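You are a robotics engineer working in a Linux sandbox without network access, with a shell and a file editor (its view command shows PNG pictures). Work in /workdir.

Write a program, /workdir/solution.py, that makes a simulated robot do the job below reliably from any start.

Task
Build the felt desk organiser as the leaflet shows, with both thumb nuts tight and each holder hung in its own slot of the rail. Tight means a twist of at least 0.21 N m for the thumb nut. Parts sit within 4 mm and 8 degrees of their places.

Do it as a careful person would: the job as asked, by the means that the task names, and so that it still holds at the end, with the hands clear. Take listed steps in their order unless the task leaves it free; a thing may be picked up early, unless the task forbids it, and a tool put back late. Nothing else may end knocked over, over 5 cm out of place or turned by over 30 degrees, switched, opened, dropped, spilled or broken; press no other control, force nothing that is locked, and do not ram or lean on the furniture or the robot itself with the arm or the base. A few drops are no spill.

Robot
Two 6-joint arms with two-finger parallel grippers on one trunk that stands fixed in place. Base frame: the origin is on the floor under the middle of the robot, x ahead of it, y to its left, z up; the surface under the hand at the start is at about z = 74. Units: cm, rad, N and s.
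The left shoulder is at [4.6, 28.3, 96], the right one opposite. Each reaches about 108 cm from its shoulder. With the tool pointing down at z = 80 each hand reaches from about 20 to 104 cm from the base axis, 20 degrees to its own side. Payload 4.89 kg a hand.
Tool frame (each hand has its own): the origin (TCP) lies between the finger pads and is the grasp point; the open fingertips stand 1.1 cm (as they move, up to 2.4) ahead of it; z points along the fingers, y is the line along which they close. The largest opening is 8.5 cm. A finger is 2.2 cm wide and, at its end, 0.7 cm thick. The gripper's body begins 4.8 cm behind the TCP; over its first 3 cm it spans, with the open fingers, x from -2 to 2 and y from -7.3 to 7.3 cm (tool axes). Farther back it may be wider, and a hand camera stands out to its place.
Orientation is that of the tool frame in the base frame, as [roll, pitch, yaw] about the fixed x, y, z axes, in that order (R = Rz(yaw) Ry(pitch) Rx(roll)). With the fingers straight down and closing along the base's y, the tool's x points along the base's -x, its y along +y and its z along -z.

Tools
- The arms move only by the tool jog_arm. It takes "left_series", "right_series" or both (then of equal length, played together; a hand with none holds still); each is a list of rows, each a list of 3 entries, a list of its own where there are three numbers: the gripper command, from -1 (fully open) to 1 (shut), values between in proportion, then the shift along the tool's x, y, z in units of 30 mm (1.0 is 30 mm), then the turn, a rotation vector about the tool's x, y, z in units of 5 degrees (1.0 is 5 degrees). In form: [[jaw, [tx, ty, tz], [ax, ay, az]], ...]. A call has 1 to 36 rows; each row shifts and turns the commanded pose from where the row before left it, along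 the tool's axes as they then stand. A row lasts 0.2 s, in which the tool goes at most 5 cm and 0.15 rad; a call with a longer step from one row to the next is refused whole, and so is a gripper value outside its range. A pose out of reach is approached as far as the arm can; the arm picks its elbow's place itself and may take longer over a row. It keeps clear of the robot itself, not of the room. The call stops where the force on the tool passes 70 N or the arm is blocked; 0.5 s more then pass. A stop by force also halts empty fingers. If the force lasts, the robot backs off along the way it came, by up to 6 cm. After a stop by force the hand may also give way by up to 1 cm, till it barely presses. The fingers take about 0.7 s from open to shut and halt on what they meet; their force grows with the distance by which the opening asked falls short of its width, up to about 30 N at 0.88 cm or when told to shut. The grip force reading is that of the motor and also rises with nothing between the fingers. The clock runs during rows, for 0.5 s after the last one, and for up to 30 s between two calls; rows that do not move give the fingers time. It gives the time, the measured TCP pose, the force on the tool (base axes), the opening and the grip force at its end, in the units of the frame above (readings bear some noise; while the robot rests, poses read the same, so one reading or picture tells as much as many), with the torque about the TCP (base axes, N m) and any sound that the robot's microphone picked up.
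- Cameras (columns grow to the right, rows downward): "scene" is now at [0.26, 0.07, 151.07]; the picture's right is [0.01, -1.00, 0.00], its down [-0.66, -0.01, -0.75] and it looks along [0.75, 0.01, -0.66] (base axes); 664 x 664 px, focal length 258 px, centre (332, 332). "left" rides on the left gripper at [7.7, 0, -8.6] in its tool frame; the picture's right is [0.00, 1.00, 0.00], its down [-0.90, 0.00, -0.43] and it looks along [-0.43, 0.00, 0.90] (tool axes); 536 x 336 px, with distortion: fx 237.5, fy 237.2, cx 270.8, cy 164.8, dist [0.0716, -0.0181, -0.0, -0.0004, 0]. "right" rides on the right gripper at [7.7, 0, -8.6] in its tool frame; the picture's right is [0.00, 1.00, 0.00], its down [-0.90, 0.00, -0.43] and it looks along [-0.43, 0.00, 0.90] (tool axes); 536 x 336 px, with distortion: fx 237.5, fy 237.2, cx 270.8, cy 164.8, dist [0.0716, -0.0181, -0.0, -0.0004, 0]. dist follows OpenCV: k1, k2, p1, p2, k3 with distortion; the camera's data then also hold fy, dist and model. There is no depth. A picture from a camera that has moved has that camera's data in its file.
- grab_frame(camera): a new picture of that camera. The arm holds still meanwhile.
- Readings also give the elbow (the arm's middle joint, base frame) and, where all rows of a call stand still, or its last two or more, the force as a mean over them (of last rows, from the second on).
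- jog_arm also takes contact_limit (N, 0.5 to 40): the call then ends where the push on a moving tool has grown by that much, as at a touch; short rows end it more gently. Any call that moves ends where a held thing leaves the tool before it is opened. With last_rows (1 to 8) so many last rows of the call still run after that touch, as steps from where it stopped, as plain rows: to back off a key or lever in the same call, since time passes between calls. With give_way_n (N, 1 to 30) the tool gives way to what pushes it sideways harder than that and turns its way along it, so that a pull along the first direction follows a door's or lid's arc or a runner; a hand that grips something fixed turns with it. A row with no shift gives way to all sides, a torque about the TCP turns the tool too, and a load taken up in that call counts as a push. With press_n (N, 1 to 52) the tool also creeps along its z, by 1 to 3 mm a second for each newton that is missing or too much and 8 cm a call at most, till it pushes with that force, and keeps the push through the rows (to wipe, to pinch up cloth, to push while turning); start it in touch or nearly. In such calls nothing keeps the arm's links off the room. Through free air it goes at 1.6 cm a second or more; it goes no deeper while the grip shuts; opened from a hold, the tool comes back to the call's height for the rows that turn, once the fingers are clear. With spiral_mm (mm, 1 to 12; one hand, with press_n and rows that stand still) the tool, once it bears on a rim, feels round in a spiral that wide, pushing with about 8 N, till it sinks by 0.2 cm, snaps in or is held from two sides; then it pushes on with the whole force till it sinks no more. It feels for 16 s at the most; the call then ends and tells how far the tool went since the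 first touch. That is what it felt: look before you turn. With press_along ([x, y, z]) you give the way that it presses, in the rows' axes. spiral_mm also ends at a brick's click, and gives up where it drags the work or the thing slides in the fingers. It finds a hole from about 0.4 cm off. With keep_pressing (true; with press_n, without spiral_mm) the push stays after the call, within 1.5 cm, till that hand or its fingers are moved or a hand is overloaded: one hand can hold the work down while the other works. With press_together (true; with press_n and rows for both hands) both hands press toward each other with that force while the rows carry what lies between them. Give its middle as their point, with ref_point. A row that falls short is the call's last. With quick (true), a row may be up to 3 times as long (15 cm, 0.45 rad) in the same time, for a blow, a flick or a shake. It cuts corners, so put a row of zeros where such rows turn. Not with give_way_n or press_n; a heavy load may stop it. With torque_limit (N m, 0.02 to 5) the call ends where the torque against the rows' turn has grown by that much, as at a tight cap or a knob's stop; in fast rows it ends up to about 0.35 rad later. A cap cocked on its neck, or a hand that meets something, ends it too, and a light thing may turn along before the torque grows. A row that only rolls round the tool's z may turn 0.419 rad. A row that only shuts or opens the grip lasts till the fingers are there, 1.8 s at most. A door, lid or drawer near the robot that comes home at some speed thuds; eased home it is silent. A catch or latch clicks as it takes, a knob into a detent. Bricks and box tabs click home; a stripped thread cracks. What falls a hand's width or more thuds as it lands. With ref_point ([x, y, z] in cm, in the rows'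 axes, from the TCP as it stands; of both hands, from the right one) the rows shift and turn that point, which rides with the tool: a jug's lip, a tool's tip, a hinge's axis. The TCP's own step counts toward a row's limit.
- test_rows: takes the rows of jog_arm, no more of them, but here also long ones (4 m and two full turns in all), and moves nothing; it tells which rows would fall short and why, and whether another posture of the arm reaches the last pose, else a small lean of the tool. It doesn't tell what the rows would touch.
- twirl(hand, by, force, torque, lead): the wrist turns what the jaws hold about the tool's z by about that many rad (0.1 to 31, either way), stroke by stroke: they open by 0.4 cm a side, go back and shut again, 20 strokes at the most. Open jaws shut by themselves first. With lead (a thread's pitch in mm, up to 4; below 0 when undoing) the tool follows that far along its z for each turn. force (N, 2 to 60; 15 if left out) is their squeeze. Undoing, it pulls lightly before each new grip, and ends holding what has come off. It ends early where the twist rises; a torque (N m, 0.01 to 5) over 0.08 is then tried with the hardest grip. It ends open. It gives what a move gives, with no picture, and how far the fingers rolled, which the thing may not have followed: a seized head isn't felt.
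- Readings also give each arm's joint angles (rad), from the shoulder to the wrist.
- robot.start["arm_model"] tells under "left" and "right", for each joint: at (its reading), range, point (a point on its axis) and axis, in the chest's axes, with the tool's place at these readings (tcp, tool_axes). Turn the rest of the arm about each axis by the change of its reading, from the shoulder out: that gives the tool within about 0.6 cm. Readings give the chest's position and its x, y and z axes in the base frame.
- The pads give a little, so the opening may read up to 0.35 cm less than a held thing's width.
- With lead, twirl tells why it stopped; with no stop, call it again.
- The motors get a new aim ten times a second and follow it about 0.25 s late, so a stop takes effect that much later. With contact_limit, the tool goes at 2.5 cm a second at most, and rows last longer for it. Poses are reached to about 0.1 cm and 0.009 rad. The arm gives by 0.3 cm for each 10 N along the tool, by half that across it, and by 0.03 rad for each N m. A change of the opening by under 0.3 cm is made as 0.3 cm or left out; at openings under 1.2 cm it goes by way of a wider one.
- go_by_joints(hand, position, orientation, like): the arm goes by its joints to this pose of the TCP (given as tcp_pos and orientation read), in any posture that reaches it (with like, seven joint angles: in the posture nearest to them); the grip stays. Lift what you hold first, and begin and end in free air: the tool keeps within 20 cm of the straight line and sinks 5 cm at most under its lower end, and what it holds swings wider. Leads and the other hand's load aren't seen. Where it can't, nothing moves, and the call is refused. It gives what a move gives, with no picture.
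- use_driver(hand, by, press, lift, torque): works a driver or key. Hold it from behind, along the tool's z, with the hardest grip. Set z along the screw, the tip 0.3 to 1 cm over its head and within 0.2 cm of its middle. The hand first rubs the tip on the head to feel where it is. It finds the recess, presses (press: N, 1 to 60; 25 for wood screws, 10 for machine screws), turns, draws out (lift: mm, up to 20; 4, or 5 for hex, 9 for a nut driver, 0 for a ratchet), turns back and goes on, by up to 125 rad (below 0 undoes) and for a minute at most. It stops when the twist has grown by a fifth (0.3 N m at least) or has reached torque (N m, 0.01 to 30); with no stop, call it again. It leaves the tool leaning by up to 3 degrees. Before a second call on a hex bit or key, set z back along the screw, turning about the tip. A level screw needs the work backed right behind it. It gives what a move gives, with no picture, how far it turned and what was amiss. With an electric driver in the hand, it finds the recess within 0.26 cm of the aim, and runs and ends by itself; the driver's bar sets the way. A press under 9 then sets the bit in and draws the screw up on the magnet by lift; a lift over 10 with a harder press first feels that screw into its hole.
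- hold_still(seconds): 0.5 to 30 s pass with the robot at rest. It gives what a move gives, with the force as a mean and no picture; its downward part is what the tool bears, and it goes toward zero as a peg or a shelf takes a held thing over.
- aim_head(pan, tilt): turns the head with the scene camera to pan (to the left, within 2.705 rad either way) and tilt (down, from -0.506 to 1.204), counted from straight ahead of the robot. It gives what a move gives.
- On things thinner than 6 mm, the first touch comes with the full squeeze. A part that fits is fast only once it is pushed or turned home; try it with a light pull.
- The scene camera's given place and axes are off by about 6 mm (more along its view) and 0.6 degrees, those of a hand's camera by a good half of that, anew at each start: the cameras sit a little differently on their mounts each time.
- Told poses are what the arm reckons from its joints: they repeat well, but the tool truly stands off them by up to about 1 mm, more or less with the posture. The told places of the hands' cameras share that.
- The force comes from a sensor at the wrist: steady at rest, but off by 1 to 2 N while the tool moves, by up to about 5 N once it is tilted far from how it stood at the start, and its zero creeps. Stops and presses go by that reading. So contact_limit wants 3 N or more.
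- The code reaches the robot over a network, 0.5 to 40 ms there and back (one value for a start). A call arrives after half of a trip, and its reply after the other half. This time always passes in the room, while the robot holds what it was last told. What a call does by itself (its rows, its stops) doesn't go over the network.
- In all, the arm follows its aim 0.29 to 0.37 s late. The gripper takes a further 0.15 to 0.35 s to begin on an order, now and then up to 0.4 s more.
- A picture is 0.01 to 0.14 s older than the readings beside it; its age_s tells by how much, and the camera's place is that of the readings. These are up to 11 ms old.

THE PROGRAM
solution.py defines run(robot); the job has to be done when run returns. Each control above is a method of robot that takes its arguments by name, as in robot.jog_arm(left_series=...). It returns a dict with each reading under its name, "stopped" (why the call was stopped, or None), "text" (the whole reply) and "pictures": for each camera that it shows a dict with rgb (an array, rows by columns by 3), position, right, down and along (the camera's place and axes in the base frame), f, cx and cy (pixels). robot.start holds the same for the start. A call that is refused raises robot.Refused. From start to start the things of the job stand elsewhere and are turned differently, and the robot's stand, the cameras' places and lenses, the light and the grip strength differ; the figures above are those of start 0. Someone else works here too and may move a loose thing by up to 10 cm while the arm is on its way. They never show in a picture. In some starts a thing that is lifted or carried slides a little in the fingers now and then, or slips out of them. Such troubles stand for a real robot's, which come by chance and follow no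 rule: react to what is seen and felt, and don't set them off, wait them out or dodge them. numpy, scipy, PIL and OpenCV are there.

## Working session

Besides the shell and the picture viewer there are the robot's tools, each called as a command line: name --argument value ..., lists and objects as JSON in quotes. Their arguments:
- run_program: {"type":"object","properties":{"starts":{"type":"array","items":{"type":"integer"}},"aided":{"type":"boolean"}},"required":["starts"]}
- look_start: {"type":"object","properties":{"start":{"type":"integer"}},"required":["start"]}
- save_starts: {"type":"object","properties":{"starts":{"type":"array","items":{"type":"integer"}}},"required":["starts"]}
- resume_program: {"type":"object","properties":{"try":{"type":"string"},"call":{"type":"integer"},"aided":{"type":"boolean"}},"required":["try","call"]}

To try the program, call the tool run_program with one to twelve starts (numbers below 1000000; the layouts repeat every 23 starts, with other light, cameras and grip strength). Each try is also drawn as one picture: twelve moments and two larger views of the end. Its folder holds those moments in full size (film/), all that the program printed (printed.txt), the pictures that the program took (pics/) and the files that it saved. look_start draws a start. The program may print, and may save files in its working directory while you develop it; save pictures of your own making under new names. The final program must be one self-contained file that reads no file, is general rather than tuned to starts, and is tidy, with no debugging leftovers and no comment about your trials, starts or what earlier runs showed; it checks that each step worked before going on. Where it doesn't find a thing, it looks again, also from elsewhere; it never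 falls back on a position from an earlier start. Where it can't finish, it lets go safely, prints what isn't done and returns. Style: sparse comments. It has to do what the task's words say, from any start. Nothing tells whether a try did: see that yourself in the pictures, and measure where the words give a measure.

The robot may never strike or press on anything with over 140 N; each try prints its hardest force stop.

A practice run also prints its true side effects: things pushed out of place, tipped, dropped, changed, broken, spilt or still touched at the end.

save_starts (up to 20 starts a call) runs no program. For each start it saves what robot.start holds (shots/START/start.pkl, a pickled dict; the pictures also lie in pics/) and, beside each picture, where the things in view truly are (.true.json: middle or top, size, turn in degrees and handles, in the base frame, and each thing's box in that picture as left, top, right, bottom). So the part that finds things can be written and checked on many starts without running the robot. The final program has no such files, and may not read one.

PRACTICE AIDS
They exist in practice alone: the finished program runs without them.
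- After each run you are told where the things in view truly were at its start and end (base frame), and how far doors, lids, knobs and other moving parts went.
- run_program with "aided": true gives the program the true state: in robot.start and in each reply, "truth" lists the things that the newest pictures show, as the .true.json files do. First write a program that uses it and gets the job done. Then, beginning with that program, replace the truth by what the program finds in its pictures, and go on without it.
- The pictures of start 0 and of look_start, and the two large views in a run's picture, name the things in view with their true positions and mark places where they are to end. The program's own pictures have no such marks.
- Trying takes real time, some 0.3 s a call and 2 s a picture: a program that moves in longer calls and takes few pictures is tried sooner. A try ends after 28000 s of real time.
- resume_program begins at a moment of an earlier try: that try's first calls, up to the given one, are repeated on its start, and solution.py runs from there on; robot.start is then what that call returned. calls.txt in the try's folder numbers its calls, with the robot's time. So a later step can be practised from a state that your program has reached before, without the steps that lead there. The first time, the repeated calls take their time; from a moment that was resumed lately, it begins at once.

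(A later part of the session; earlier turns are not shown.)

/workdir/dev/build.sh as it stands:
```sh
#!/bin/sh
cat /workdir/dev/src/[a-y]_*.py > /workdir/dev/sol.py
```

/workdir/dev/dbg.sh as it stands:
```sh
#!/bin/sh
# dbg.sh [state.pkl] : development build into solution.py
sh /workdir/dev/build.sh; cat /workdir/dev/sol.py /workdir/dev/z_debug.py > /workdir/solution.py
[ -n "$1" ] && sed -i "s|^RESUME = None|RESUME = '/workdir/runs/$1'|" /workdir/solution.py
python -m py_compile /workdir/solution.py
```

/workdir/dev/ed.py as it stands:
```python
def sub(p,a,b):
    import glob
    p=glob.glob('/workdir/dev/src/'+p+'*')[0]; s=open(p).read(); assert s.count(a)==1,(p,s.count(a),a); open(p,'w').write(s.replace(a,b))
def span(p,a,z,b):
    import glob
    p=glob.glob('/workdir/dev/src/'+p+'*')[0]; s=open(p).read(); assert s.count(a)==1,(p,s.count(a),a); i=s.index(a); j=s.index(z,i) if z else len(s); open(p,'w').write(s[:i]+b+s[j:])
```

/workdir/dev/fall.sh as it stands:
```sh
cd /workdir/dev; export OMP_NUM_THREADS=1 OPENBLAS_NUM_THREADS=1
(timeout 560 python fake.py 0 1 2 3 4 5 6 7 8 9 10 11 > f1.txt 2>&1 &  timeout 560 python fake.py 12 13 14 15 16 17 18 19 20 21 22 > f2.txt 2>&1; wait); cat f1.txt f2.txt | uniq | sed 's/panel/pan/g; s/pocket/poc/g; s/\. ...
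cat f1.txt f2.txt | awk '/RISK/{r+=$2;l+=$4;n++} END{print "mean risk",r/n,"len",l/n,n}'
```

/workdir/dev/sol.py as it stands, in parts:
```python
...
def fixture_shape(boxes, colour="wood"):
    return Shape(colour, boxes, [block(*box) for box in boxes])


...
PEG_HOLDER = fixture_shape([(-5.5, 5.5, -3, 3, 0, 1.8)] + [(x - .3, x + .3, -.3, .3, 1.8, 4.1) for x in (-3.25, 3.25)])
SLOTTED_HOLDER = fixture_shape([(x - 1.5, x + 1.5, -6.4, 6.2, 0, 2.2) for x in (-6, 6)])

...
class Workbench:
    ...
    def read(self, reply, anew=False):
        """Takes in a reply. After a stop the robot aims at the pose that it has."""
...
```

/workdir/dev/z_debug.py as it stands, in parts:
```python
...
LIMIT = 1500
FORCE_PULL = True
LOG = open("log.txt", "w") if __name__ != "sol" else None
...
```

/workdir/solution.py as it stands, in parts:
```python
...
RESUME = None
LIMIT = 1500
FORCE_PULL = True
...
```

```bash
cd /workdir; grep -l "535 t1280 take/jaws" runs/03[256]_*/log.txt; cd dev; python - <<'E'
from ed import *
sub('b_','''SLOTTED_HOLDER = fixture_shape([(x - 1.5, x + 1.5, -6.4, 6.2, 0, 2.2) for x in (-6, 6)])''',
'''SLOTTED_HOLDER = fixture_shape([(-6, 6, -6.4, 6.2, 0, 0.75)] + [(x - 1.5, x + 1.5, -6.4, 6.2, 0, 2.2) for x in (-6, 6)])''')
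s=open('z_debug.py').read().replace('FORCE_PULL = True','FORCE_PULL = False'); open('z_debug.py','w').write(s)
E
sh build.sh; awk 'length>120' sol.py; cp f1.txt f1_old.txt; cp f2.txt f2_old.txt; FAST=1 sh fall.sh | cut -c1-300
```

```text
runs/035_start102/log.txt
0 ok nut:rSET7.1 DRAG[90,-4]->[80,-1],4 post:r2.8 post:r2.4 pan:l1 rail:l1.5 pan:l0.7 bar:l1.9 nut:rSET7.2 nut:l2 nut:r2 hook:l2.1 poc:l1.4 dish:l2.4 cup:r2.3 
    RISK 55 len 747 {'second n': 6,'first po': 4,'wide pan': 6,'first nu': 20} cpu 23
1 ok dish:rSET5.4 poc:rSET5.9 hook:rSET11.8 DRAG[90,-6]->[72,-6],16 post:r1.5 post:r1.7 pan:l0.4 rail:l1.3 pan:l0.5 bar:l1.4 nut:r2 nut:r4.6 hook:l3.1 poc:r1.4 dish:r2 cup:r2.3 
    RISK 131 len 880 {'clip dis': 4,'marker p': 5,'cable ho': 48,'first po': 9,'second p': 9,'wide pan': 7,'rail': 7,'narrow p': 6,'top bar': 7,'first nu': 11,'second n': 13} cpu 26
2 ok cup:rSET5.5 poc:rSET5.3 DRAG[91,-14]->[71,-12],4 post:r2.7 post:r1.7 pan:l0.4 rail:l1.3 pan:l0.5 bar:l1.4 nut:r2 nut:r2 hook:rSET9.7 hook:r2.4 poc:r0.9 dish:r3 cup:r2.3 
    RISK 53 len 766 {'first po': 9,'second p': 7,'wide pan': 5,'top bar': 4,'first nu': 5,'second n': 9} cpu 20
3 ok cup:lSET5.5 poc:rSET5.2 hook:lSET6.6 DRAG[89,-2]->[77,-2],0 post:r2.4 post:rSET8.4 post:r1.5 pan:l0.4 rail:l4.9 pan:l0.5 bar:l1.7 nut:l3.7 nut:r2 hook:l2.1 poc:r0.9 dish:l7 cup:l2.3 
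    RISK 66 len 659 {'first po': 4,'wide pan': 4,'rail': 20,'first nu': 16,'second n': 4} cpu 22
4 ok cup:lSET5.8 dish:rSET6 poc:rSET5.6 hook:rSET6.7 DRAG[97,-5]->[77,-3],12 post:r2.4 post:r1.5 pan:l0.4 rail:l1.3 pan:l0.5 bar:l1.7 nut:lSET8.1 nut:l2 nut:r2 hook:r2.1 poc:r0.9 dish:r2 cup:l2.3 
    RISK 84 len 869 {'pen cup': 6,'clip dis': 10,'marker p': 10,'cable ho': 5,'first po': 6,'wide pan': 6,'rail': 4,'narrow p': 4,'top bar': 5,'first nu': 16,'second n': 5} cpu 33
5 ok dish:rSET5.1 DRAG[83,-13]->[71,-13],12 post:r1.5 post:r1.5 pan:l0.5 rail:l1.3 pan:l0.5 bar:l1.7 nut:r2 nut:r2 hook:rSET6.7 hook:r2.1 poc:r1.7 dish:r2 cup:rSET8.4 cup:r2.3 
    RISK 103 len 843 {'clip dis': 11,'first po': 4,'wide pan': 6,'rail': 4,'top bar': 4,'first nu': 8,'second n': 6,'cable ho': 11,'marker p': 29,'pen cup': 10} cpu 26
6 ok cup:lSET5.5 dish:lSET5 hook:rSET7.2 DRAG[90,-1]->[77,-3],0 post:r2.2 post:r1.7 pan:l0.4 rail:l1.3 pan:l0.5 bar:l1.4 nut:l2 nut:r2 hook:r2.1 poc:rSET6 poc:r0.9 dish:l2 cup:l2.3 
    RISK 48 len 740 {'clip dis': 5,'first po': 5,'wide pan': 4,'first nu': 10} cpu 24
7 ok poc:lSET5.2 DRAG[91,-1]->[78,-3],4 post:r1.7 post:r1.5 pan:l0.4 rail:l1.3 pan:l0.5 bar:l1.9 nut:l2.2 nut:r2 hook:rSET9.7 hook:r2.1 poc:l0.9 dish:l2.3 cup:r2.3 
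    RISK 44 len 661 {'first po': 5,'wide pan': 4,'first nu': 10,'pen cup': 4} cpu 20
8 ok cup:rSET5.5 poc:rSET5.2 hook:lSET6.7 DRAG[97,-0]->[79,-0],4 post:r2.4 post:r1.5 pan:l0.4 rail:l1.3 pan:l0.5 bar:l1.9 nut:rSET7.3 nut:l2 nut:r2 hook:l2.1 poc:l0.9 dish:l2 cup:l2.3 
    RISK 50 len 701 {'cable ho': 4,'wide pan': 4,'first nu': 18} cpu 27
9 ok dish:rSET5 poc:rSET5.4 DRAG[85,-6]->[72,-8],16 post:r1.6 post:r1.7 pan:l0.4 rail:l1.3 pan:l0.5 bar:l1.3 nut:r2 nut:r2 hook:lSET8.5 hook:l2.5 poc:r0.9 dish:r2 cup:rSET9.6 cup:r2.3 
    RISK 101 len 834 {'clip dis': 4,'marker p': 5,'first po': 8,'second p': 14,'wide pan': 9,'rail': 6,'narrow p': 6,'top bar': 7,'first nu': 7,'second n': 13,'cable ho': 11,'pen cup': 5} cpu 22
10 ok dish:rSET5.4 poc:rSET5.4 hook:lSET8 nut:rSET7.2 DRAG[93,-8]->[72,-8],24 post:r1.5 post:r1.7 pan:l0.4 rail:l2.3 pan:l0.5 bar:l1.3 nut:r2 nut:r2 hook:l3.1 poc:r0.9 dish:r2 cup:rSET7.7 cup:r2.3 
    RISK 71 len 885 {'clip dis': 4,'marker p': 4,'first nu': 9,'first po': 5,'second p': 6,'wide pan': 8,'rail': 5,'narrow p': 6,'top bar': 5,'second n': 11} cpu 27
11 ok cup:rSET5.8 dish:rSET5.2 poc:lSET6 hook:lSET7.5 nut:rSET7.5 nut:rSET9.4 DRAG[99,-4]->[72,-1],8 post:r1.5 post:r1.7 pan:l0.4 rail:l1.3 pan:l0.5 bar:l2.3 nut:r2 nut:r3.8 hook:l2.1 poc:l1.4 dish:r2.1 cup:r2.3 
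    RISK 86 len 921 {'pen cup': 5,'clip dis': 6,'first nu': 10,'second n': 13,'first po': 6,'second p': 7,'wide pan': 10,'rail': 6,'narrow p': 6,'top bar': 8} cpu 33
12 ok DRAG[91,8]->[88,8],8 post:l1.9 post:r1.5 pan:l2.1 rail:l3.4 pan:l1.3 bar:l3 nut:rSET10.1 nut:l2.8 nut:r4.6 hook:r2.1 poc:l2.8 dish:l2.4 cup:l2.3 
    RISK 55 len 612 {'wide pan': 5,'rail': 4,'narrow p': 4,'first nu': 25,'second n': 4} cpu 17
13 ok dish:lSET4.9 poc:lSET5.2 hook:rSET6.7 DRAG[94,-6]->[75,-6],0 post:r1.9 post:r2 pan:l0.4 rail:l1.3 pan:l0.5 bar:l1.8 nut:r3.2 nut:r2.1 hook:r2.1 poc:l0.9 dish:l2 cup:r2.3 
    RISK 46 len 685 {'wide pan': 5,'first nu': 9,'second n': 4,'pen cup': 5} cpu 23
14 ok cup:lSET5.5 dish:lSET5 hook:lSET6.6 DRAG[92,-3]->[77,-2],4 post:r1.7 post:r1.5 pan:l0.4 rail:l1.3 pan:l0.5 bar:l2.4 nut:rSET7.4 nut:l2 nut:r2 hook:l2.1 poc:r0.9 dish:l2 cup:l2.3 
    RISK 65 len 680 {'clip dis': 5,'first po': 4,'wide pan': 5,'first nu': 28,'marker p': 5} cpu 32
15 ok dish:rSET5.2 nut:rSET7.1 DRAG[90,-6]->[75,-6],4 post:r1.9 post:r2.2 pan:l0.4 rail:l1.3 pan:l0.5 bar:l1.6 nut:r3.2 nut:r2 hook:r3.5 poc:r3 dish:r2 cup:r2.7 
    RISK 113 len 833 {'clip dis': 10,'second n': 7,'first po': 6,'second p': 6,'wide pan': 8,'rail': 6,'narrow p': 6,'top bar': 6,'first nu': 8,'cable ho': 16,'marker p': 17,'pen cup': 11} cpu 23
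16 ok dish:rSET5 poc:lSET5.4 hook:rSET6.7 DRAG[84,-10]->[71,-12],4 post:r1.5 post:r1.5 pan:l0.4 rail:l1.3 pan:l0.5 bar:l1.5 nut:rSET7.2 nut:r2 nut:r2 hook:r2.1 poc:r0.9 dish:r2 cup:r2.3 
    RISK 63 len 844 {'second p': 6,'wide pan': 4,'top bar': 4,'first nu': 19,'second n': 10} cpu 28
17 ok cup:rSET5.7 dish:rSET5.2 hook:rSET6.8 nut:rSET7 DRAG[90,-11]->[72,-11],0 post:r1.7 post:r1.5 pan:l0.4 rail:l1.3 pan:l0.5 bar:l1.4 nut:r2 nut:rSET9.3 nut:r2 hook:r2.1 poc:r3 dish:r2 cup:r2.3 
    RISK 87 len 887 {'pen cup': 7,'clip dis': 8,'cable ho': 4,'second n': 22,'first po': 4,'wide pan': 6,'first nu': 7,'marker p': 12} cpu 28
18 ok DRAG[89,-11]->[83,-10],24 post:r2.4 post:rSET8.7 post:r1.7 pan:l2.5 rail:l3.6 pan:l1.2 bar:l3 nut:l2.7 nut:r2.3 hook:r2.1 poc:r2 dish:r2.1 cup:l2.3 
    RISK 57 len 607 {'first po': 14,'second p': 6,'wide pan': 11,'first nu': 6,'second n': 5} cpu 18
19 ok dish:rSET5.1 poc:rSET5.5 hook:rSET6.8 nut:rSET7.1 DRAG[96,-11]->[71,-13],0 post:r1.9 post:r1.5 pan:l0.5 rail:l1.3 pan:l0.5 bar:l1.7 nut:r2 nut:r2 hook:r2.1 poc:r0.9 dish:r2 cup:r2.3 
    RISK 93 len 873 {'clip dis': 9,'marker p': 12,'cable ho': 4,'second n': 7,'first po': 10,'second p': 5,'wide pan': 7,'rail': 5,'narrow p': 4,'first nu': 11,'pen cup': 11} cpu 29
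20 ok dish:lSET4.9 hook:rSET6.7 nut:rSET7.1 DRAG[93,-7]->[77,-7],8 post:r1.9 post:r1.5 pan:l0.9 rail:l1.5 pan:l0.7 bar:l1.8 nut:l2 nut:r2 hook:l2.1 poc:l2.5 dish:l2 cup:r2.8 
    RISK 54 len 701 {'second n': 7,'wide pan': 4,'first nu': 14,'marker p': 4,'pen cup': 6} cpu 25
21 ok cup:rSET5.6 dish:lSET5 poc:rSET5.3 nut:rSET7 DRAG[96,-7]->[76,-7],4 post:r1.7 post:r1.5 pan:l0.7 rail:l1.5 pan:l0.6 bar:l2.3 nut:r2.8 nut:r2 hook:r2.1 poc:r0.9 dish:l2 cup:l2.3 
    RISK 54 len 744 {'clip dis': 8,'second n': 4,'first po': 4,'wide pan': 4,'rail': 5,'first nu': 13} cpu 29
22 ok cup:rSET5.8 dish:rSET5.1 poc:lSET5.9 nut:lSET7.5 DRAG[96,-5]->[76,-5],0 post:r1.7 post:r1.5 pan:l0.4 rail:l1.3 pan:l0.5 bar:l1.6 nut:l2 nut:rSET7.2 nut:r2 hook:r3 poc:l0.9 dish:r2 cup:r2.3 
    RISK 85 len 874 {'pen cup': 10,'clip dis': 8,'marker p': 5,'first nu': 9,'first po': 7,'wide pan': 7,'rail': 4,'narrow p': 5,'top bar': 5,'second n': 7,'cable ho': 10} cpu 34
mean risk 72.3478 len 775.913 23
```

```bash
cd /workdir; sh dev/build.sh; cp dev/sol.py solution.py; python -m py_compile solution.py; head -40 solution.py; grep -nE "open\(|truth|pickle|\.json|imwrite" solution.py; grep -n "#" solution.py
```

```text
"""Builds the felt desk organiser. Lengths are in cm, poses are 4x4 matrices in the base frame."""
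from contextlib import suppress
from functools import cached_property, partial
from itertools import islice, product

import cv2
import numpy as np
from numpy.linalg import inv, norm
from scipy.linalg import block_diag
from scipy.spatial import ConvexHull
from scipy.spatial.transform import Rotation

TABLE = 74.0
X, Y, Z = EYE = np.eye(3)
DOWN = np.diag([-1.0, 1.0, -1.0])
RNG = np.random.default_rng(0)


# Geometry

def rot(vector):
    vector = np.asarray(vector, float)
    return Rotation.from_rotvec(vector.reshape(-1, 3)).as_matrix().reshape(vector.shape + (3,))


def about(axis, degrees):
    return rot(np.radians(degrees)[..., None] * axis)


def rotvec(R):
    return Rotation.from_matrix(R[..., :3, :3].reshape(-1, 3, 3)).as_rotvec().reshape(R.shape[:-2] + (3,))


def pose(p=(0, 0, 0), R=EYE):
    p = np.asarray(p, float)
    T = np.zeros(np.broadcast_shapes(p.shape[:-1], R.shape[:-2]) + (4, 4))
    T[..., :3, :3], T[..., :3, 3], T[..., 3, 3] = R, p, 1
    return T


19:# Geometry
184:# Parts. An edge sample is a point, its tangent and, on a cylinder's outline, a signed radius.
462:# Seeing
991:# Moving
1287:# Looking
1542:# Handling
1848:# Building. For each part in the leaflet's order: its place on the base, and the height at which it goes in.
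```

run_program --starts '[114,115,117,118,119,120,121,122,125,126,128,133]'

```text
start 114: the program ran to its end; ended at 1356 s after 632 calls; force stops 0; side effects: none; picture: runs/037_start114/film.png
truly, at the start (base frame, cm): organiser base middle [94.5, -5.0, 83.0], turned -90.0 degrees; grooved post middle [86.0, -34.3, 83.4], turned -97.0 degrees; grooved post middle [85.3, -40.8, 83.4], turned -97.0 degrees; wide felt panel middle [90.5, 31.2, 78.4], turned -8.0 degrees; narrow felt panel middle [89.8, 26.8, 77.3], turned -8.0 degrees; slotted rail middle [89.2, 21.9, 76.0], turned -8.0 degrees; top bar middle [87.2, 15.9, 74.5], turned 1.0 degrees; pen cup middle [81.4, -17.3, 77.7], turned -31.0 degrees; clip dish middle [81.4, -6.0, 75.6], turned 159.0 degrees; marker pocket middle [77.5, 10.3, 76.7], turned 82.0 degrees; cable hook middle [72.2, -38.9, 76.5], turned 75.0 degrees; thumb nut middle [74.9, -9.8, 74.8], turned 113.0 degrees; thumb nut middle [75.5, -25.2, 74.8], turned 83.0 degrees; peg holder middle [85.7, -37.4, 76.0], turned -97.0 degrees; slotted holder middle [89.8, 26.8, 75.1], turned -98.0 degrees
truly, at the end (base frame, cm): organiser base middle [75.6, -5.1, 83.0], turned -90.0 degrees; grooved post middle [77.3, -20.2, 82.5], turned 90.0 degrees; grooved post middle [77.4, 10.0, 82.5], turned -90.0 degrees; wide felt panel middle [77.4, -5.1, 79.0], turned 90.0 degrees; narrow felt panel middle [77.3, -5.0, 87.4], turned -90.0 degrees; slotted rail middle [77.0, -5.0, 83.6], turned -90.0 degrees; top bar middle [77.4, -5.0, 90.7], turned -90.0 degrees; pen cup middle [74.6, 5.1, 81.2], turned -90.0 degrees; clip dish middle [74.5, -1.6, 83.4], turned -90.0 degrees; marker pocket middle [75.1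, -8.5, 82.3], turned -90.0 degrees; cable hook middle [74.8, -15.1, 82.5], turned -90.0 degrees; thumb nut middle [77.3, -20.6, 92.0], turned -145.0 degrees; thumb nut middle [77.4, 10.4, 92.0], turned -58.0 degrees
The organiser is built.

start 115: the program ran to its end; ended at 550 s after 393 calls; force stops 0; side effects: none; picture: runs/037_start115/film.png
truly, at the start (base frame, cm): organiser base middle [88.2, -3.3, 83.0], turned -99.0 degrees; grooved post middle [94.9, -28.8, 83.4], turned -97.0 degrees; grooved post middle [94.1, -35.3, 83.4], turned -97.0 degrees; wide felt panel middle [87.8, 37.0, 78.4], turned 3.0 degrees; narrow felt panel middle [88.0, 32.6, 77.3], turned 3.0 degrees; slotted rail middle [88.2, 27.7, 76.0], turned 3.0 degrees; top bar middle [78.8, 20.4, 74.5], turned 0.0 degrees; pen cup middle [77.5, -34.7, 77.7], turned -103.0 degrees; clip dish middle [70.0, 12.1, 75.6], turned 168.0 degrees; marker pocket middle [67.9, -16.9, 76.7], turned 174.0 degrees; cable hook middle [69.3, 3.2, 76.5], turned -14.0 degrees; thumb nut middle [63.9, -31.2, 74.8], turned 176.0 degrees; thumb nut middle [73.2, -5.2, 74.8], turned 82.0 degrees; slotted holder middle [88.0, 32.6, 75.1], turned -87.0 degrees; peg holder middle [94.5, -31.9, 76.0], turned -97.0 degrees
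truly, at the end (base frame, cm): organiser base middle [78.8, -1.3, 83.0], turned -95.0 degrees; grooved post middle [69.2, -45.5, 75.1], turned 120.0 degrees; grooved post middle [94.1, -35.3, 83.4], turned -97.0 degrees; wide felt panel middle [87.8, 37.0, 78.4], turned 3.0 degrees; narrow felt panel middle [88.0, 32.6, 77.3], turned 3.0 degrees; slotted rail middle [88.2, 27.7, 76.0], turned 3.0 degrees; top bar middle [78.8, 20.4, 74.5], turned 0.0 degrees; pen cup middle [77.5, -34.7, 77.7], turned -103.0 degrees; clip dish middle [70.0, 12.1, 75.6], turned 168.0 degrees; marker pocket middle [67.9, -16.9, 76.7], turned 174.0 degrees; cable hook middle [69.3, 3.2, 76.5], turned -14.0 degrees; thumb nut middle [63.9, -31.2, 74.8], turned 176.0 degrees; thumb nut middle [81.0, -47.1, 74.8], turned 164.0 degrees
the second nut was not where the fingers came down
the first post did not go in
the first post did not go in
the first post did not go in
the first post did not go in
the first post did not go in
the first post did not go in
the first post did not go in
the first post did not go in
the first post did not go in
the first post did not go in
Not done: first post, second post, wide panel, rail, narrow panel, top bar, first nut, second nut, cable hook, marker pocket, clip dish, pen cup

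start 117: the program ran to its end; ended at 1419 s after 622 calls; force stops 0; side effects: none; picture: runs/037_start117/film.png
truly, at the start (base frame, cm): organiser base middle [92.8, -13.9, 83.0], turned 84.0 degrees; grooved post middle [97.9, -38.7, 83.4], turned -84.0 degrees; grooved post middle [98.6, -45.2, 83.4], turned -84.0 degrees; wide felt panel middle [82.1, 23.6, 78.4], turned 0.0 degrees; narrow felt panel middle [82.1, 19.1, 77.3], turned 0.0 degrees; slotted rail middle [82.1, 14.2, 76.0], turned 0.0 degrees; top bar middle [81.4, 9.0, 74.5], turned -2.0 degrees; pen cup middle [78.4, -27.5, 77.7], turned 99.0 degrees; clip dish middle [68.6, -33.9, 75.6], turned -41.0 degrees; marker pocket middle [76.3, -14.0, 76.7], turned -173.0 degrees; cable hook middle [77.5, -35.6, 76.5], turned -4.0 degrees; thumb nut middle [69.3, -44.6, 74.8], turned -7.0 degrees; thumb nut middle [76.7, -45.0, 74.8], turned 33.0 degrees; slotted holder middle [82.1, 19.1, 75.1], turned -90.0 degrees
truly, at the end (base frame, cm): organiser base middle [73.3, -11.8, 83.0], turned 90.0 degrees; grooved post middle [71.4, 3.3, 82.5], turned -90.0 degrees; grooved post middle [71.6, -26.9, 82.5], turned 91.0 degrees; wide felt panel middle [71.5, -11.8, 79.0], turned -90.0 degrees; narrow felt panel middle [71.5, -11.7, 87.3], turned -90.0 degrees; slotted rail middle [71.9, -11.7, 83.6], turned 90.0 degrees; top bar middle [71.5, -11.8, 90.7], turned -90.0 degrees; pen cup middle [74.4, -21.9, 81.2], turned 90.0 degrees; clip dish middle [74.4, -15.2, 83.4], turned 90.0 degrees; marker pocket middle [73.7, -8.4, 82.3], turned 90.0 degrees; cable hook middle [74.0, -1.6, 82.5], turned 90.0 degrees; thumb nut middle [71.6, -27.3, 92.0], turned 60.0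 degrees; thumb nut middle [71.4, 3.7, 92.0], turned -149.0 degrees
the first nut did not come free
The organiser is built.

start 118: the program ran to its end; ended at 1501 s after 714 calls; force stops 0; side effects: none; picture: runs/037_start118/film.png
truly, at the start (base frame, cm): organiser base middle [87.5, -2.3, 83.0], turned -89.0 degrees; grooved post middle [95.3, -28.1, 83.4], turned -89.0 degrees; grooved post middle [95.4, -34.6, 83.4], turned -89.0 degrees; wide felt panel middle [90.4, 35.6, 78.4], turned 0.0 degrees; narrow felt panel middle [90.3, 31.1, 77.3], turned 0.0 degrees; slotted rail middle [102.0, 26.2, 75.8], turned 0.0 degrees; top bar middle [84.6, 21.3, 74.5], turned 0.0 degrees; pen cup middle [77.2, 6.2, 77.7], turned -9.0 degrees; clip dish middle [65.5, 6.2, 75.6], turned -74.0 degrees; marker pocket middle [75.1, -15.1, 76.7], turned 52.0 degrees; cable hook middle [74.7, -8.0, 76.5], turned -88.0 degrees; thumb nut middle [68.6, -24.1, 74.8], turned -177.0 degrees; thumb nut middle [91.9, -42.6, 74.8], turned -5.0 degrees
truly, at the end (base frame, cm): organiser base middle [75.8, -2.4, 83.0], turned -89.0 degrees; grooved post middle [77.3, 12.8, 82.5], turned -88.0 degrees; grooved post middle [78.0, -17.4, 82.5], turned 91.0 degrees; wide felt panel middle [77.6, -2.4, 79.0], turned 91.0 degrees; narrow felt panel middle [77.6, -2.3, 87.3], turned -89.0 degrees; slotted rail middle [77.2, -2.4, 83.6], turned -89.0 degrees; top bar middle [77.7, -2.3, 90.7], turned 92.0 degrees; pen cup middle [74.5, 7.8, 81.2], turned -89.0 degrees; clip dish middle [74.6, 0.9, 83.4], turned -89.0 degrees; marker pocket middle [75.5, -5.8, 82.3], turned -89.0 degrees; cable hook middle [75.3, -12.5, 82.5], turned -89.0 degrees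; thumb nut middle [77.2, 13.2, 92.0], turned -20.0 degrees; thumb nut middle [78.0, -17.8, 92.0], turned -36.0 degrees
the cable hook is not yet in its place
The organiser is built.

start 119: the program ran to its end; ended at 2022 s after 946 calls; force stops 0; side effects: org hook on the floor; picture: runs/037_start119/film.png
truly, at the start (base frame, cm): organiser base middle [95.5, -5.5, 83.0], turned -78.0 degrees; grooved post middle [91.2, -31.0, 83.4], turned -78.0 degrees; grooved post middle [92.6, -37.3, 83.4], turned -78.0 degrees; wide felt panel middle [87.8, 31.3, 78.4], turned -1.0 degrees; narrow felt panel middle [87.7, 26.8, 77.3], turned -1.0 degrees; slotted rail middle [87.6, 21.9, 76.0], turned -1.0 degrees; top bar middle [87.6, 16.1, 74.5], turned -1.0 degrees; pen cup middle [74.8, -5.4, 77.7], turned -114.0 degrees; clip dish middle [79.8, 9.3, 75.6], turned -45.0 degrees; marker pocket middle [72.8, 8.8, 76.7], turned -91.0 degrees; cable hook middle [82.6, -8.7, 76.5], turned -167.0 degrees; thumb nut middle [80.9, -40.1, 74.8], turned -32.0 degrees; thumb nut middle [75.5, -25.0, 74.8], turned 4.0 degrees; peg holder middle [91.8, -34.0, 76.0], turned -78.0 degrees
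truly, at the end (base frame, cm): organiser base middle [76.2, -3.6, 83.0], turned -90.0 degrees; grooved post middle [78.1, -18.6, 82.5], turned 90.0 degrees; grooved post middle [77.9, 11.5, 82.5], turned -89.0 degrees; wide felt panel middle [78.0, -3.6, 79.0], turned -90.0 degrees; narrow felt panel middle [78.0, -3.6, 87.4], turned -90.0 degrees; slotted rail middle [77.6, -3.5, 83.7], turned -90.0 degrees; top bar middle [78.0, -3.5, 90.7], turned -90.0 degrees; pen cup middle [75.1, 6.5, 81.3], turned -90.0 degrees; clip dish middle [75.1, -0.2, 83.4], turned -90.0 degrees; marker pocket middle [75.8, -6.9, 82.3], turned -90.0 degrees; thumb nut middle [78.0, -19.1, 92.0], turned 63.0 degrees; thumb nut middle [77.9, 11.9, 92.0], turned -100.0 degrees
sliding the base: stopped in row 4 (right hand): the held thing left the tool; the commanded pose is now the measured one
the first post slipped out of the right hand
the cable hook slipped out of the right hand
the cable hook was not found
the cable hook was not found
the cable hook was not found
Not done: cable hook

start 120: the program ran to its end; ended at 1367 s after 600 calls; force stops 0; side effects: none; picture: runs/037_start120/film.png
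truly, at the start (base frame, cm): organiser base middle [80.9, -12.9, 83.0], turned -78.0 degrees; grooved post middle [87.5, -35.4, 83.4], turned -90.0 degrees; grooved post middle [87.5, -41.9, 83.4], turned -90.0 degrees; wide felt panel middle [84.2, 26.5, 78.4], turned 8.0 degrees; narrow felt panel middle [84.8, 22.1, 77.3], turned 8.0 degrees; slotted rail middle [85.5, 17.2, 76.0], turned 8.0 degrees; top bar middle [82.9, 9.1, 74.5], turned -3.0 degrees; pen cup middle [99.2, -24.8, 77.7], turned -174.0 degrees; clip dish middle [66.1, -21.1, 75.6], turned 35.0 degrees; marker pocket middle [96.4, -15.1, 76.7], turned -127.0 degrees; cable hook middle [72.8, -37.1, 76.5], turned 146.0 degrees; thumb nut middle [78.4, -39.3, 74.8], turned 10.0 degrees; thumb nut middle [82.9, -51.2, 74.8], turned 171.0 degrees; slotted holder middle [84.8, 22.1, 75.1], turned -82.0 degrees; peg holder middle [87.5, -38.5, 76.0], turned -90.0 degrees; spear finial middle [70.5, -74.5, 75.5], turned 180.0 degrees
truly, at the end (base frame, cm): organiser base middle [69.0, -13.0, 83.0], turned -91.0 degrees; grooved post middle [71.0, 2.0, 82.5], turned -90.0 degrees; grooved post middle [70.7, -28.2, 82.5], turned 89.0 degrees; wide felt panel middle [70.9, -13.2, 79.1], turned 89.0 degrees; narrow felt panel middle [70.8, -13.2, 87.6], turned -91.0 degrees; slotted rail middle [70.5, -13.0, 83.8], turned -91.0 degrees; top bar middle [70.8, -13.1, 90.7], turned 89.0 degrees; pen cup middle [68.1, -2.9, 81.4], turned -91.0 degrees; clip dish middle [68.0, -9.7, 83.6], turned -91.0 degrees; marker pocket middle [68.6, -16.4, 82.5], turned -91.0 degrees; cable hook middle [68.2, -23.2, 82.7], turned -91.0 degrees; thumb nut middle [71.0, 2.5, 92.0], turned 62.0 degrees; thumb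 nut middle [70.7, -28.5, 92.0], turned 119.0 degrees
The organiser is built.

start 121: the program ran to its end; ended at 1635 s after 780 calls; force stops 0; side effects: none; picture: runs/037_start121/film.png
truly, at the start (base frame, cm): organiser base middle [88.6, -0.7, 83.0], turned -86.0 degrees; grooved post middle [91.1, -27.8, 83.4], turned -85.0 degrees; grooved post middle [91.7, -34.3, 83.4], turned -85.0 degrees; wide felt panel middle [85.1, 35.6, 78.4], turned 8.0 degrees; narrow felt panel middle [85.8, 31.1, 77.3], turned 8.0 degrees; slotted rail middle [86.4, 26.3, 76.0], turned 8.0 degrees; top bar middle [82.0, 20.3, 74.5], turned 0.0 degrees; pen cup middle [70.4, -5.4, 77.7], turned 143.0 degrees; clip dish middle [70.5, 13.6, 75.6], turned 127.0 degrees; marker pocket middle [77.0, -25.4, 76.7], turned 91.0 degrees; cable hook middle [75.3, 2.8, 76.5], turned 28.0 degrees; thumb nut middle [68.5, -17.2, 74.8], turned -8.0 degrees; thumb nut middle [77.9, -33.6, 74.8], turned -171.0 degrees; peg holder middle [91.4, -30.9, 76.0], turned -85.0 degrees; spear finial middle [70.5, -64.5, 75.5], turned 180.0 degrees; welcome sign middle [78.8, -66.0, 77.0], turned -90.0 degrees
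truly, at the end (base frame, cm): organiser base middle [80.2, -0.7, 83.0], turned -89.0 degrees; grooved post middle [81.7, 14.5, 82.5], turned -89.0 degrees; grooved post middle [82.2, -15.7, 82.5], turned 92.0 degrees; wide felt panel middle [82.0, -0.7, 79.0], turned -89.0 degrees; narrow felt panel middle [81.9, -0.6, 87.3], turned -89.0 degrees; slotted rail middle [81.6, -0.6, 83.6], turned -89.0 degrees; top bar middle [82.0, -0.6, 90.7], turned 91.0 degrees; pen cup middle [78.9, 9.6, 81.2], turned -89.0 degrees; clip dish middle [79.0, 2.7, 83.4], turned -89.0 degrees; marker pocket middle [79.8, -4.0, 82.3], turned -89.0 degrees; cable hook middle [79.6, -11.0, 82.5], turned -89.0 degrees; thumb nut middle [81.7, 14.8, 92.0], turned -39.0 degrees; thumb nut middle [82.2, -16.2, 92.0], turned 63.0 degrees
the first post did not go in
the first post did not go in
the second nut did not go in
the second nut did not go in
the second nut was not gripped as planned
the second nut did not go in
The organiser is built.

start 122: the program ran to its end; ended at 1331 s after 601 calls; force stops 0; side effects: none; picture: runs/037_start122/film.png
truly, at the start (base frame, cm): organiser base middle [88.8, -1.2, 83.0], turned -87.0 degrees; grooved post middle [83.3, -29.6, 83.4], turned -89.0 degrees; grooved post middle [83.4, -36.1, 83.4], turned -89.0 degrees; wide felt panel middle [88.4, 35.4, 78.4], turned 9.0 degrees; narrow felt panel middle [89.1, 31.0, 77.3], turned 9.0 degrees; slotted rail middle [91.3, 26.4, 76.0], turned 9.0 degrees; top bar middle [79.0, 20.1, 74.5], turned -1.0 degrees; pen cup middle [87.5, -47.4, 77.7], turned -90.0 degrees; clip dish middle [64.7, 13.2, 75.6], turned -23.0 degrees; marker pocket middle [73.7,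 -1.3, 76.7], turned -138.0 degrees; cable hook middle [98.4, -29.3, 76.5], turned -167.0 degrees; thumb nut middle [77.1, -37.2, 74.8], turned -88.0 degrees; thumb nut middle [69.6, -15.8, 74.8], turned 164.0 degrees; peg holder middle [83.4, -32.7, 76.0], turned -89.0 degrees; slotted holder middle [89.1, 31.0, 75.1], turned -81.0 degrees
truly, at the end (base frame, cm): organiser base middle [77.6, -1.3, 83.0], turned -87.0 degrees; grooved post middle [80.3, -16.2, 82.5], turned 93.0 degrees; grooved post middle [78.5, 13.9, 82.5], turned -86.0 degrees; wide felt panel middle [79.5, -1.2, 78.9], turned -87.0 degrees; narrow felt panel middle [79.4, -1.3, 87.3], turned 93.0 degrees; slotted rail middle [79.0, -1.2, 83.6], turned -87.0 degrees; top bar middle [79.5, -1.1, 90.7], turned -87.0 degrees; pen cup middle [76.0, 8.7, 81.2], turned -87.0 degrees; clip dish middle [76.3, 1.9, 83.3], turned -87.0 degrees; marker pocket middle [77.4, -4.7, 82.2], turned -87.0 degrees; cable hook middle [77.5, -11.5, 82.5], turned -87.0 degrees; thumb nut middle [80.3, -16.6, 92.0], turned 111.0 degrees; thumb nut middle [78.5, 14.3, 92.0], turned 34.0 degrees
the cable hook was not where the fingers came down
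The organiser is built.

start 125: the program ran to its end; ended at 1542 s after 692 calls; force stops 0; side effects: none; picture: runs/037_start125/film.png
truly, at the start (base frame, cm): organiser base middle [94.3, -8.3, 83.0], turned 65.0 degrees; grooved post middle [89.7, -31.2, 83.4], turned -88.0 degrees; grooved post middle [90.0, -37.7, 83.4], turned -88.0 degrees; wide felt panel middle [85.5, 31.4, 78.4], turned -9.0 degrees; narrow felt panel middle [84.8, 27.0, 77.3], turned -9.0 degrees; slotted rail middle [83.3, 17.1, 75.2], turned -176.0 degrees; top bar middle [89.3, 15.3, 74.5], turned -175.0 degrees; pen cup middle [75.2, -30.7, 77.7], turned 131.0 degrees; clip dish middle [73.5, 7.8, 75.6], turned -91.0 degrees; marker pocket middle [70.1, 0.9, 76.7], turned -174.0 degrees; cable hook middle [75.5, -11.1, 76.5], turned 37.0 degrees; thumb nut middle [72.9, -20.9, 74.8], turned -84.0 degrees; thumb nut middle [87.7, -47.2, 74.8], turned -143.0 degrees; peg holder middle [89.8, -34.3, 76.0], turned -88.0 degrees; slotted holder middle [84.8, 27.0, 75.1], turned -99.0 degrees; spear finial middle [75.5, -69.5, 75.5], turned 180.0 degrees
truly, at the end (base frame, cm): organiser base middle [74.6, -8.2, 83.0], turned 90.0 degrees; grooved post middle [72.6, -23.3, 82.5], turned 89.0 degrees; grooved post middle [72.8, 6.9, 82.5], turned -90.0 degrees; wide felt panel middle [72.7, -8.2, 79.0], turned -90.0 degrees; narrow felt panel middle [72.8, -8.3, 87.4], turned 90.0 degrees; slotted rail middle [73.1, -8.2, 83.7], turned 90.0 degrees; top bar middle [72.8, -8.2, 90.7], turned -91.0 degrees; pen cup middle [75.5, -18.3, 81.3], turned 90.0 degrees; clip dish middle [75.6, -11.7, 83.4], turned 90.0 degrees; marker pocket middle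 [75.0, -4.8, 82.3], turned 90.0 degrees; cable hook middle [75.3, 1.9, 82.5], turned 90.0 degrees; thumb nut middle [72.7, -23.7, 92.0], turned 0.0 degrees; thumb nut middle [72.9, 7.3, 92.0], turned -113.0 degrees
the second nut did not go in
the pen cup is not yet in its place
The organiser is built.

start 126: the program ran to its end; ended at 1531 s after 680 calls; force stops 0; side effects: none; picture: runs/037_start126/film.png
truly, at the start (base frame, cm): organiser base middle [101.3, -3.3, 83.0], turned 98.0 degrees; grooved post middle [82.9, -28.4, 83.4], turned -107.0 degrees; grooved post middle [81.0, -34.6, 83.4], turned -107.0 degrees; wide felt panel middle [90.3, 37.2, 78.4], turned 2.0 degrees; narrow felt panel middle [90.5, 32.7, 77.3], turned 2.0 degrees; slotted rail middle [90.7, 27.9, 76.0], turned 2.0 degrees; top bar middle [87.8, 23.1, 74.5], turned 0.0 degrees; pen cup middle [81.7, 5.5, 77.7], turned -23.0 degrees; clip dish middle [73.4, 8.9, 75.6], turned -23.0 degrees; marker pocket middle [81.8, -4.5, 76.7], turned 130.0 degrees; cable hook middle [76.2, -13.3, 76.5], turned 93.0 degrees; thumb nut middle [90.0, -7.5, 74.8], turned -85.0 degrees; thumb nut middle [84.4, -11.3, 74.8], turned -112.0 degrees; peg holder middle [82.0, -31.4, 76.0], turned -107.0 degrees; slotted holder middle [90.5, 32.7, 75.1], turned -88.0 degrees
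truly, at the end (base frame, cm): organiser base middle [73.8, -1.3, 83.0], turned 91.0 degrees; grooved post middle [72.2, -16.5, 82.5], turned 92.0 degrees; grooved post middle [71.8, 13.7, 82.5], turned -89.0 degrees; wide felt panel middle [72.0, -1.3, 79.1], turned -89.0 degrees; narrow felt panel middle [72.0, -1.3, 87.6], turned -89.0 degrees; slotted rail middle [72.4, -1.3, 83.9], turned 91.0 degrees; top bar middle [72.1, -1.4, 90.7], turned 91.0 degrees; pen cup middle [75.0, -11.6, 81.5], turned 91.0 degrees; clip dish middle [74.9, -4.7, 83.6], turned 91.0 degrees; marker pocket middle [74.2, 2.0, 82.5], turned 91.0 degrees; cable hook middle [74.4, 8.8, 82.7], turned 91.0 degrees; thumb nut middle [71.9, 14.1, 92.0], turned 21.0 degrees; thumb nut middle [72.2, -16.9, 92.0], turned -82.0 degrees
The organiser is built.

start 128: the program ran to its end; ended at 1372 s after 637 calls; force stops 0; side effects: none; picture: runs/037_start128/film.png
truly, at the start (base frame, cm): organiser base middle [92.5, -5.6, 83.0], turned -88.0 degrees; grooved post middle [93.5, -32.9, 83.4], turned -93.0 degrees; grooved post middle [93.1, -39.4, 83.4], turned -93.0 degrees; wide felt panel middle [84.6, 31.3, 78.4], turned 2.0 degrees; narrow felt panel middle [84.8, 26.8, 77.3], turned 2.0 degrees; slotted rail middle [85.0, 21.9, 76.0], turned 2.0 degrees; top bar middle [80.0, 16.0, 74.5], turned -1.0 degrees; pen cup middle [82.2, -42.1, 77.7], turned -19.0 degrees; clip dish middle [68.3, -0.7, 75.6], turned -20.0 degrees; marker pocket middle [78.9, -5.3, 76.7], turned 152.0 degrees; cable hook middle [78.3, -21.9, 76.5], turned 100.0 degrees; thumb nut middle [65.1, -40.6, 74.8], turned -101.0 degrees; thumb nut middle [73.3, -28.4, 74.8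], turned 37.0 degrees; slotted holder middle [84.8, 26.8, 75.1], turned -88.0 degrees
truly, at the end (base frame, cm): organiser base middle [74.0, -5.6, 83.0], turned -92.0 degrees; grooved post middle [76.2, 9.5, 82.5], turned -91.0 degrees; grooved post middle [75.4, -20.7, 82.5], turned 88.0 degrees; wide felt panel middle [75.8, -5.7, 79.0], turned -92.0 degrees; narrow felt panel middle [75.8, -5.6, 87.4], turned 88.0 degrees; slotted rail middle [75.4, -5.6, 83.6], turned -92.0 degrees; top bar middle [75.8, -5.6, 90.7], turned 88.0 degrees; pen cup middle [73.2, 4.7, 81.2], turned -92.0 degrees; clip dish middle [73.0, -2.2, 83.4], turned -92.0 degrees; marker pocket middle [73.5, -9.0, 82.3], turned -92.0 degrees; cable hook middle [73.0, -15.6, 82.5], turned -92.0 degrees; thumb nut middle [75.4, -21.1, 92.0], turned -96.0 degrees; thumb nut middle [76.2, 9.9, 92.0], turned -24.0 degrees
the second nut was not where the fingers came down
The organiser is built.

start 133: the program ran to its end; ended at 1355 s after 591 calls; force stops 0; side effects: none; picture: runs/037_start133/film.png
truly, at the start (base frame, cm): organiser base middle [87.3, -10.5, 83.0], turned -94.0 degrees; grooved post middle [96.8, -36.7, 83.4], turned -54.0 degrees; grooved post middle [100.6, -42.0, 83.4], turned -54.0 degrees; wide felt panel middle [87.8, 24.1, 78.4], turned -3.0 degrees; narrow felt panel middle [87.6, 19.6, 77.3], turned -3.0 degrees; slotted rail middle [87.4, 14.7, 76.0], turned -3.0 degrees; top bar middle [82.0, 10.3, 74.5], turned 0.0 degrees; pen cup middle [65.0, -14.1, 77.7], turned -179.0 degrees; clip dish middle [68.7, -3.4, 75.6], turned -81.0 degrees; marker pocket middle [73.1, -14.7, 76.7], turned -10.0 degrees; cable hook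 middle [66.2, -38.0, 76.5], turned -104.0 degrees; thumb nut middle [74.2, -21.6, 74.8], turned 90.0 degrees; thumb nut middle [68.7, -21.0, 74.8], turned 134.0 degrees; peg holder middle [98.6, -39.2, 76.0], turned -54.0 degrees; slotted holder middle [87.6, 19.6, 75.1], turned -93.0 degrees
truly, at the end (base frame, cm): organiser base middle [81.7, -10.5, 83.0], turned -72.0 degrees; grooved post middle [88.1, -24.3, 82.5], turned 108.0 degrees; grooved post middle [78.6, 4.4, 82.5], turned -72.0 degrees; wide felt panel middle [83.4, -10.0, 79.0], turned 108.0 degrees; narrow felt panel middle [83.3, -10.0, 87.3], turned -72.0 degrees; slotted rail middle [83.0, -10.1, 83.6], turned -72.0 degrees; top bar middle [83.3, -9.9, 90.7], turned 108.0 degrees; pen cup middle [77.5, -1.2, 81.2], turned -72.0 degrees; clip dish middle [79.5, -7.5, 83.4], turned -72.0 degrees; marker pocket middle [82.3, -13.8, 82.3], turned -72.0 degrees; cable hook middle [84.1, -20.4, 82.5], turned -72.0 degrees; thumb nut middle [88.2, -24.7, 92.0], turned -149.0 degrees; thumb nut middle [78.5, 4.7, 92.0], turned -108.0 degrees
the left arm did not get there: it fell short
The organiser is built.
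```

View /workdir/runs/037_start115/film.png

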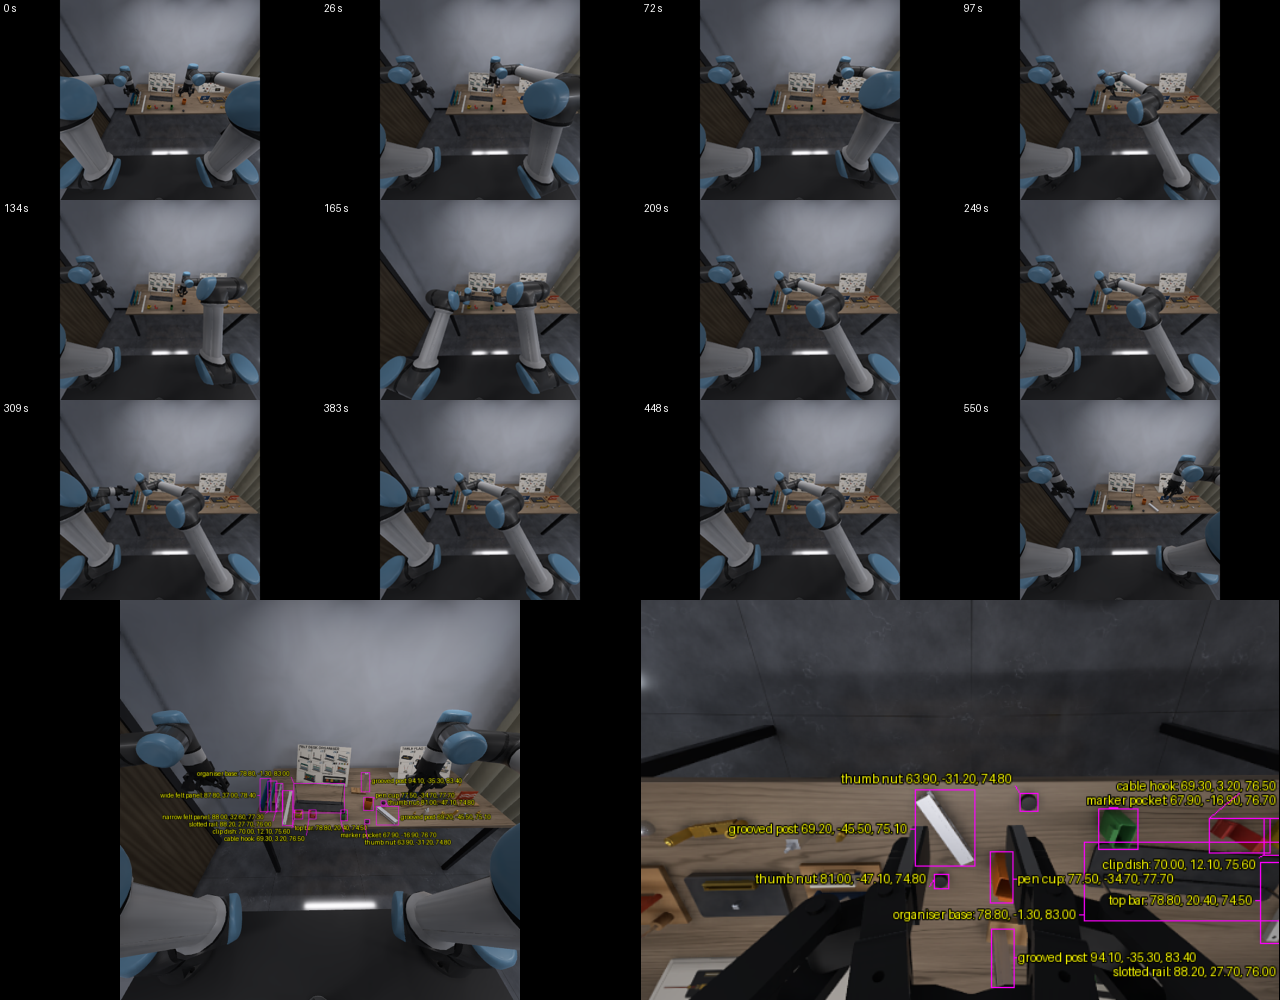

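```bash
cd /workdir; ls runs/037_start115; cat runs/037_start115/printed.txt | head -30; sed -n 40,175p runs/037_start115/calls.txt | awk '{printf "%s:%s:%s ", $1,$2,$4}'; ls runs/037_start115/pics | grep png | tr '\n' ' '
```

```text
calls.txt
film
film.png
pics
printed.txt
solution.py
the second nut was not where the fingers came down
the first post did not go in
the first post did not go in
the first post did not go in
the first post did not go in
the first post did not go in
the first post did not go in
the first post did not go in
the first post did not go in
the first post did not go in
the first post did not go in
Not done: first post, second post, wide panel, rail, narrow panel, top bar, first nut, second nut, cable hook, marker pocket, clip dish, pen cup
40:41.6:grab_frame 41:71.6:test_rows 42:76.5:jog_arm 43:77.8:jog_arm 44:77.8:grab_frame 45:79.8:jog_arm 46:82.9:jog_arm 47:83.0:grab_frame 48:85.2:jog_arm 49:86.7:jog_arm 50:86.7:test_rows 51:88.6:jog_arm 52:88.6:grab_frame 53:88.7:test_rows 54:91.1:jog_arm 55:91.1:grab_frame 56:91.2:test_rows 57:92.6:jog_arm 58:92.6:grab_frame 59:92.7:test_rows 60:97.3:jog_arm 61:97.3:grab_frame 62:99.0:test_rows 63:101.2:jog_arm 64:101.2:grab_frame 65:101.3:test_rows 66:106.1:jog_arm 67:106.1:grab_frame 68:109.3:test_rows 69:115.7:jog_arm 70:116.9:jog_arm 71:117.0:grab_frame 72:119.0:jog_arm 73:122.1:jog_arm 74:122.2:grab_frame 75:124.2:jog_arm 76:125.7:jog_arm 77:126.4:test_rows 78:134.2:jog_arm 79:139.5:jog_arm 80:139.5:grab_frame 81:141.0:jog_arm 82:143.4:jog_arm 83:144.7:jog_arm 84:146.9:jog_arm 85:146.9:grab_frame 86:149.5:jog_arm 87:149.6:test_rows 88:154.0:jog_arm 89:155.4:jog_arm 90:155.4:test_rows 91:161.7:jog_arm 92:161.7:grab_frame 93:161.8:grab_frame 94:164.9:jog_arm 95:168.0:jog_arm 96:169.4:jog_arm 97:170.8:jog_arm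 98:175.9:jog_arm 99:177.7:jog_arm 100:180.0:jog_arm 101:181.8:jog_arm 102:184.1:jog_arm 103:184.1:grab_frame 104:184.1:grab_frame 105:185.8:test_rows 106:189.4:jog_arm 107:189.5:test_rows 108:191.9:jog_arm 109:193.2:jog_arm 110:193.2:grab_frame 111:195.8:jog_arm 112:198.9:jog_arm 113:198.9:grab_frame 114:201.0:jog_arm 115:203.5:jog_arm 116:203.7:test_rows 117:209.1:jog_arm 118:211.0:jog_arm 119:211.0:test_rows 120:214.1:jog_arm 121:214.1:grab_frame 122:214.1:test_rows 123:215.6:jog_arm 124:215.6:grab_frame 125:215.7:grab_frame 126:216.8:jog_arm 127:218.4:hold_still 128:219.6:jog_arm 129:220.4:jog_arm 130:223.3:jog_arm 131:224.8:hold_still 132:225.7:jog_arm 133:227.4:jog_arm 134:228.9:hold_still 135:229.8:jog_arm 136:231.4:jog_arm 137:233.0:hold_still 138:233.8:jog_arm 139:235.7:jog_arm 140:237.2:hold_still 141:238.1:jog_arm 142:240.0:jog_arm 143:241.5:hold_still 144:243.0:jog_arm 145:243.2:grab_frame 146:243.2:test_rows 147:244.6:jog_arm 148:244.6:grab_frame 149:244.7:grab_frame 150:244.9:test_rows 151:248.9:jog_arm 152:249.7:jog_arm 153:251.3:hold_still 154:252.5:jog_arm 155:253.3:jog_arm 156:255.9:jog_arm 157:257.4:hold_still 158:258.2:jog_arm 159:259.7:jog_arm 160:261.2:hold_still 161:262.1:jog_arm 162:263.9:jog_arm 163:265.5:hold_still 164:266.3:jog_arm 165:268.0:jog_arm 166:269.6:hold_still 167:270.4:jog_arm 168:272.2:jog_arm 169:273.7:hold_still 170:274.5:jog_arm 171:276.2:jog_arm 172:277.8:hold_still 173:278.6:jog_arm 174:280.1:jog_arm 175:280.2:test_rows 000_left.png 000_right.png 000_scene.png 005_left.png 009_left.png 012_left.png 016_left.png 019_left.png 023_left.png 029_right.png 032_right.png 035_right.png 039_right.png 042_right.png 046_right.png 052_right.png 056_right.png 062_right.png 065_right.png 068_right.png 072_right.png 075_right.png 079_right.png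 084_right.png 088_right.png 095_right.png 101_right.png 109_left.png 110_right.png 122_left.png 123_right.png 130_right.png 134_right.png 143_left.png 146_left.png 147_right.png 169_left.png 172_left.png 173_right.png 204_left.png 207_left.png 208_right.png 235_left.png 238_left.png 239_right.png 262_left.png 265_left.png 266_right.png 286_left.png 289_left.png 290_right.png 315_left.png 318_left.png 319_right.png 345_left.png 348_left.png 349_right.png 365_left.png 368_left.png 369_right.png 389_left.png 392_left.png 393_right.png 425_right.png 430_right.png 
```

```bash
cd /workdir; cp solution.py dev/final_037.py; sh dev/dbg.sh; sed -i 's/^LIMIT = 1500/LIMIT = 235/' solution.py
```

```text
(no output)
```

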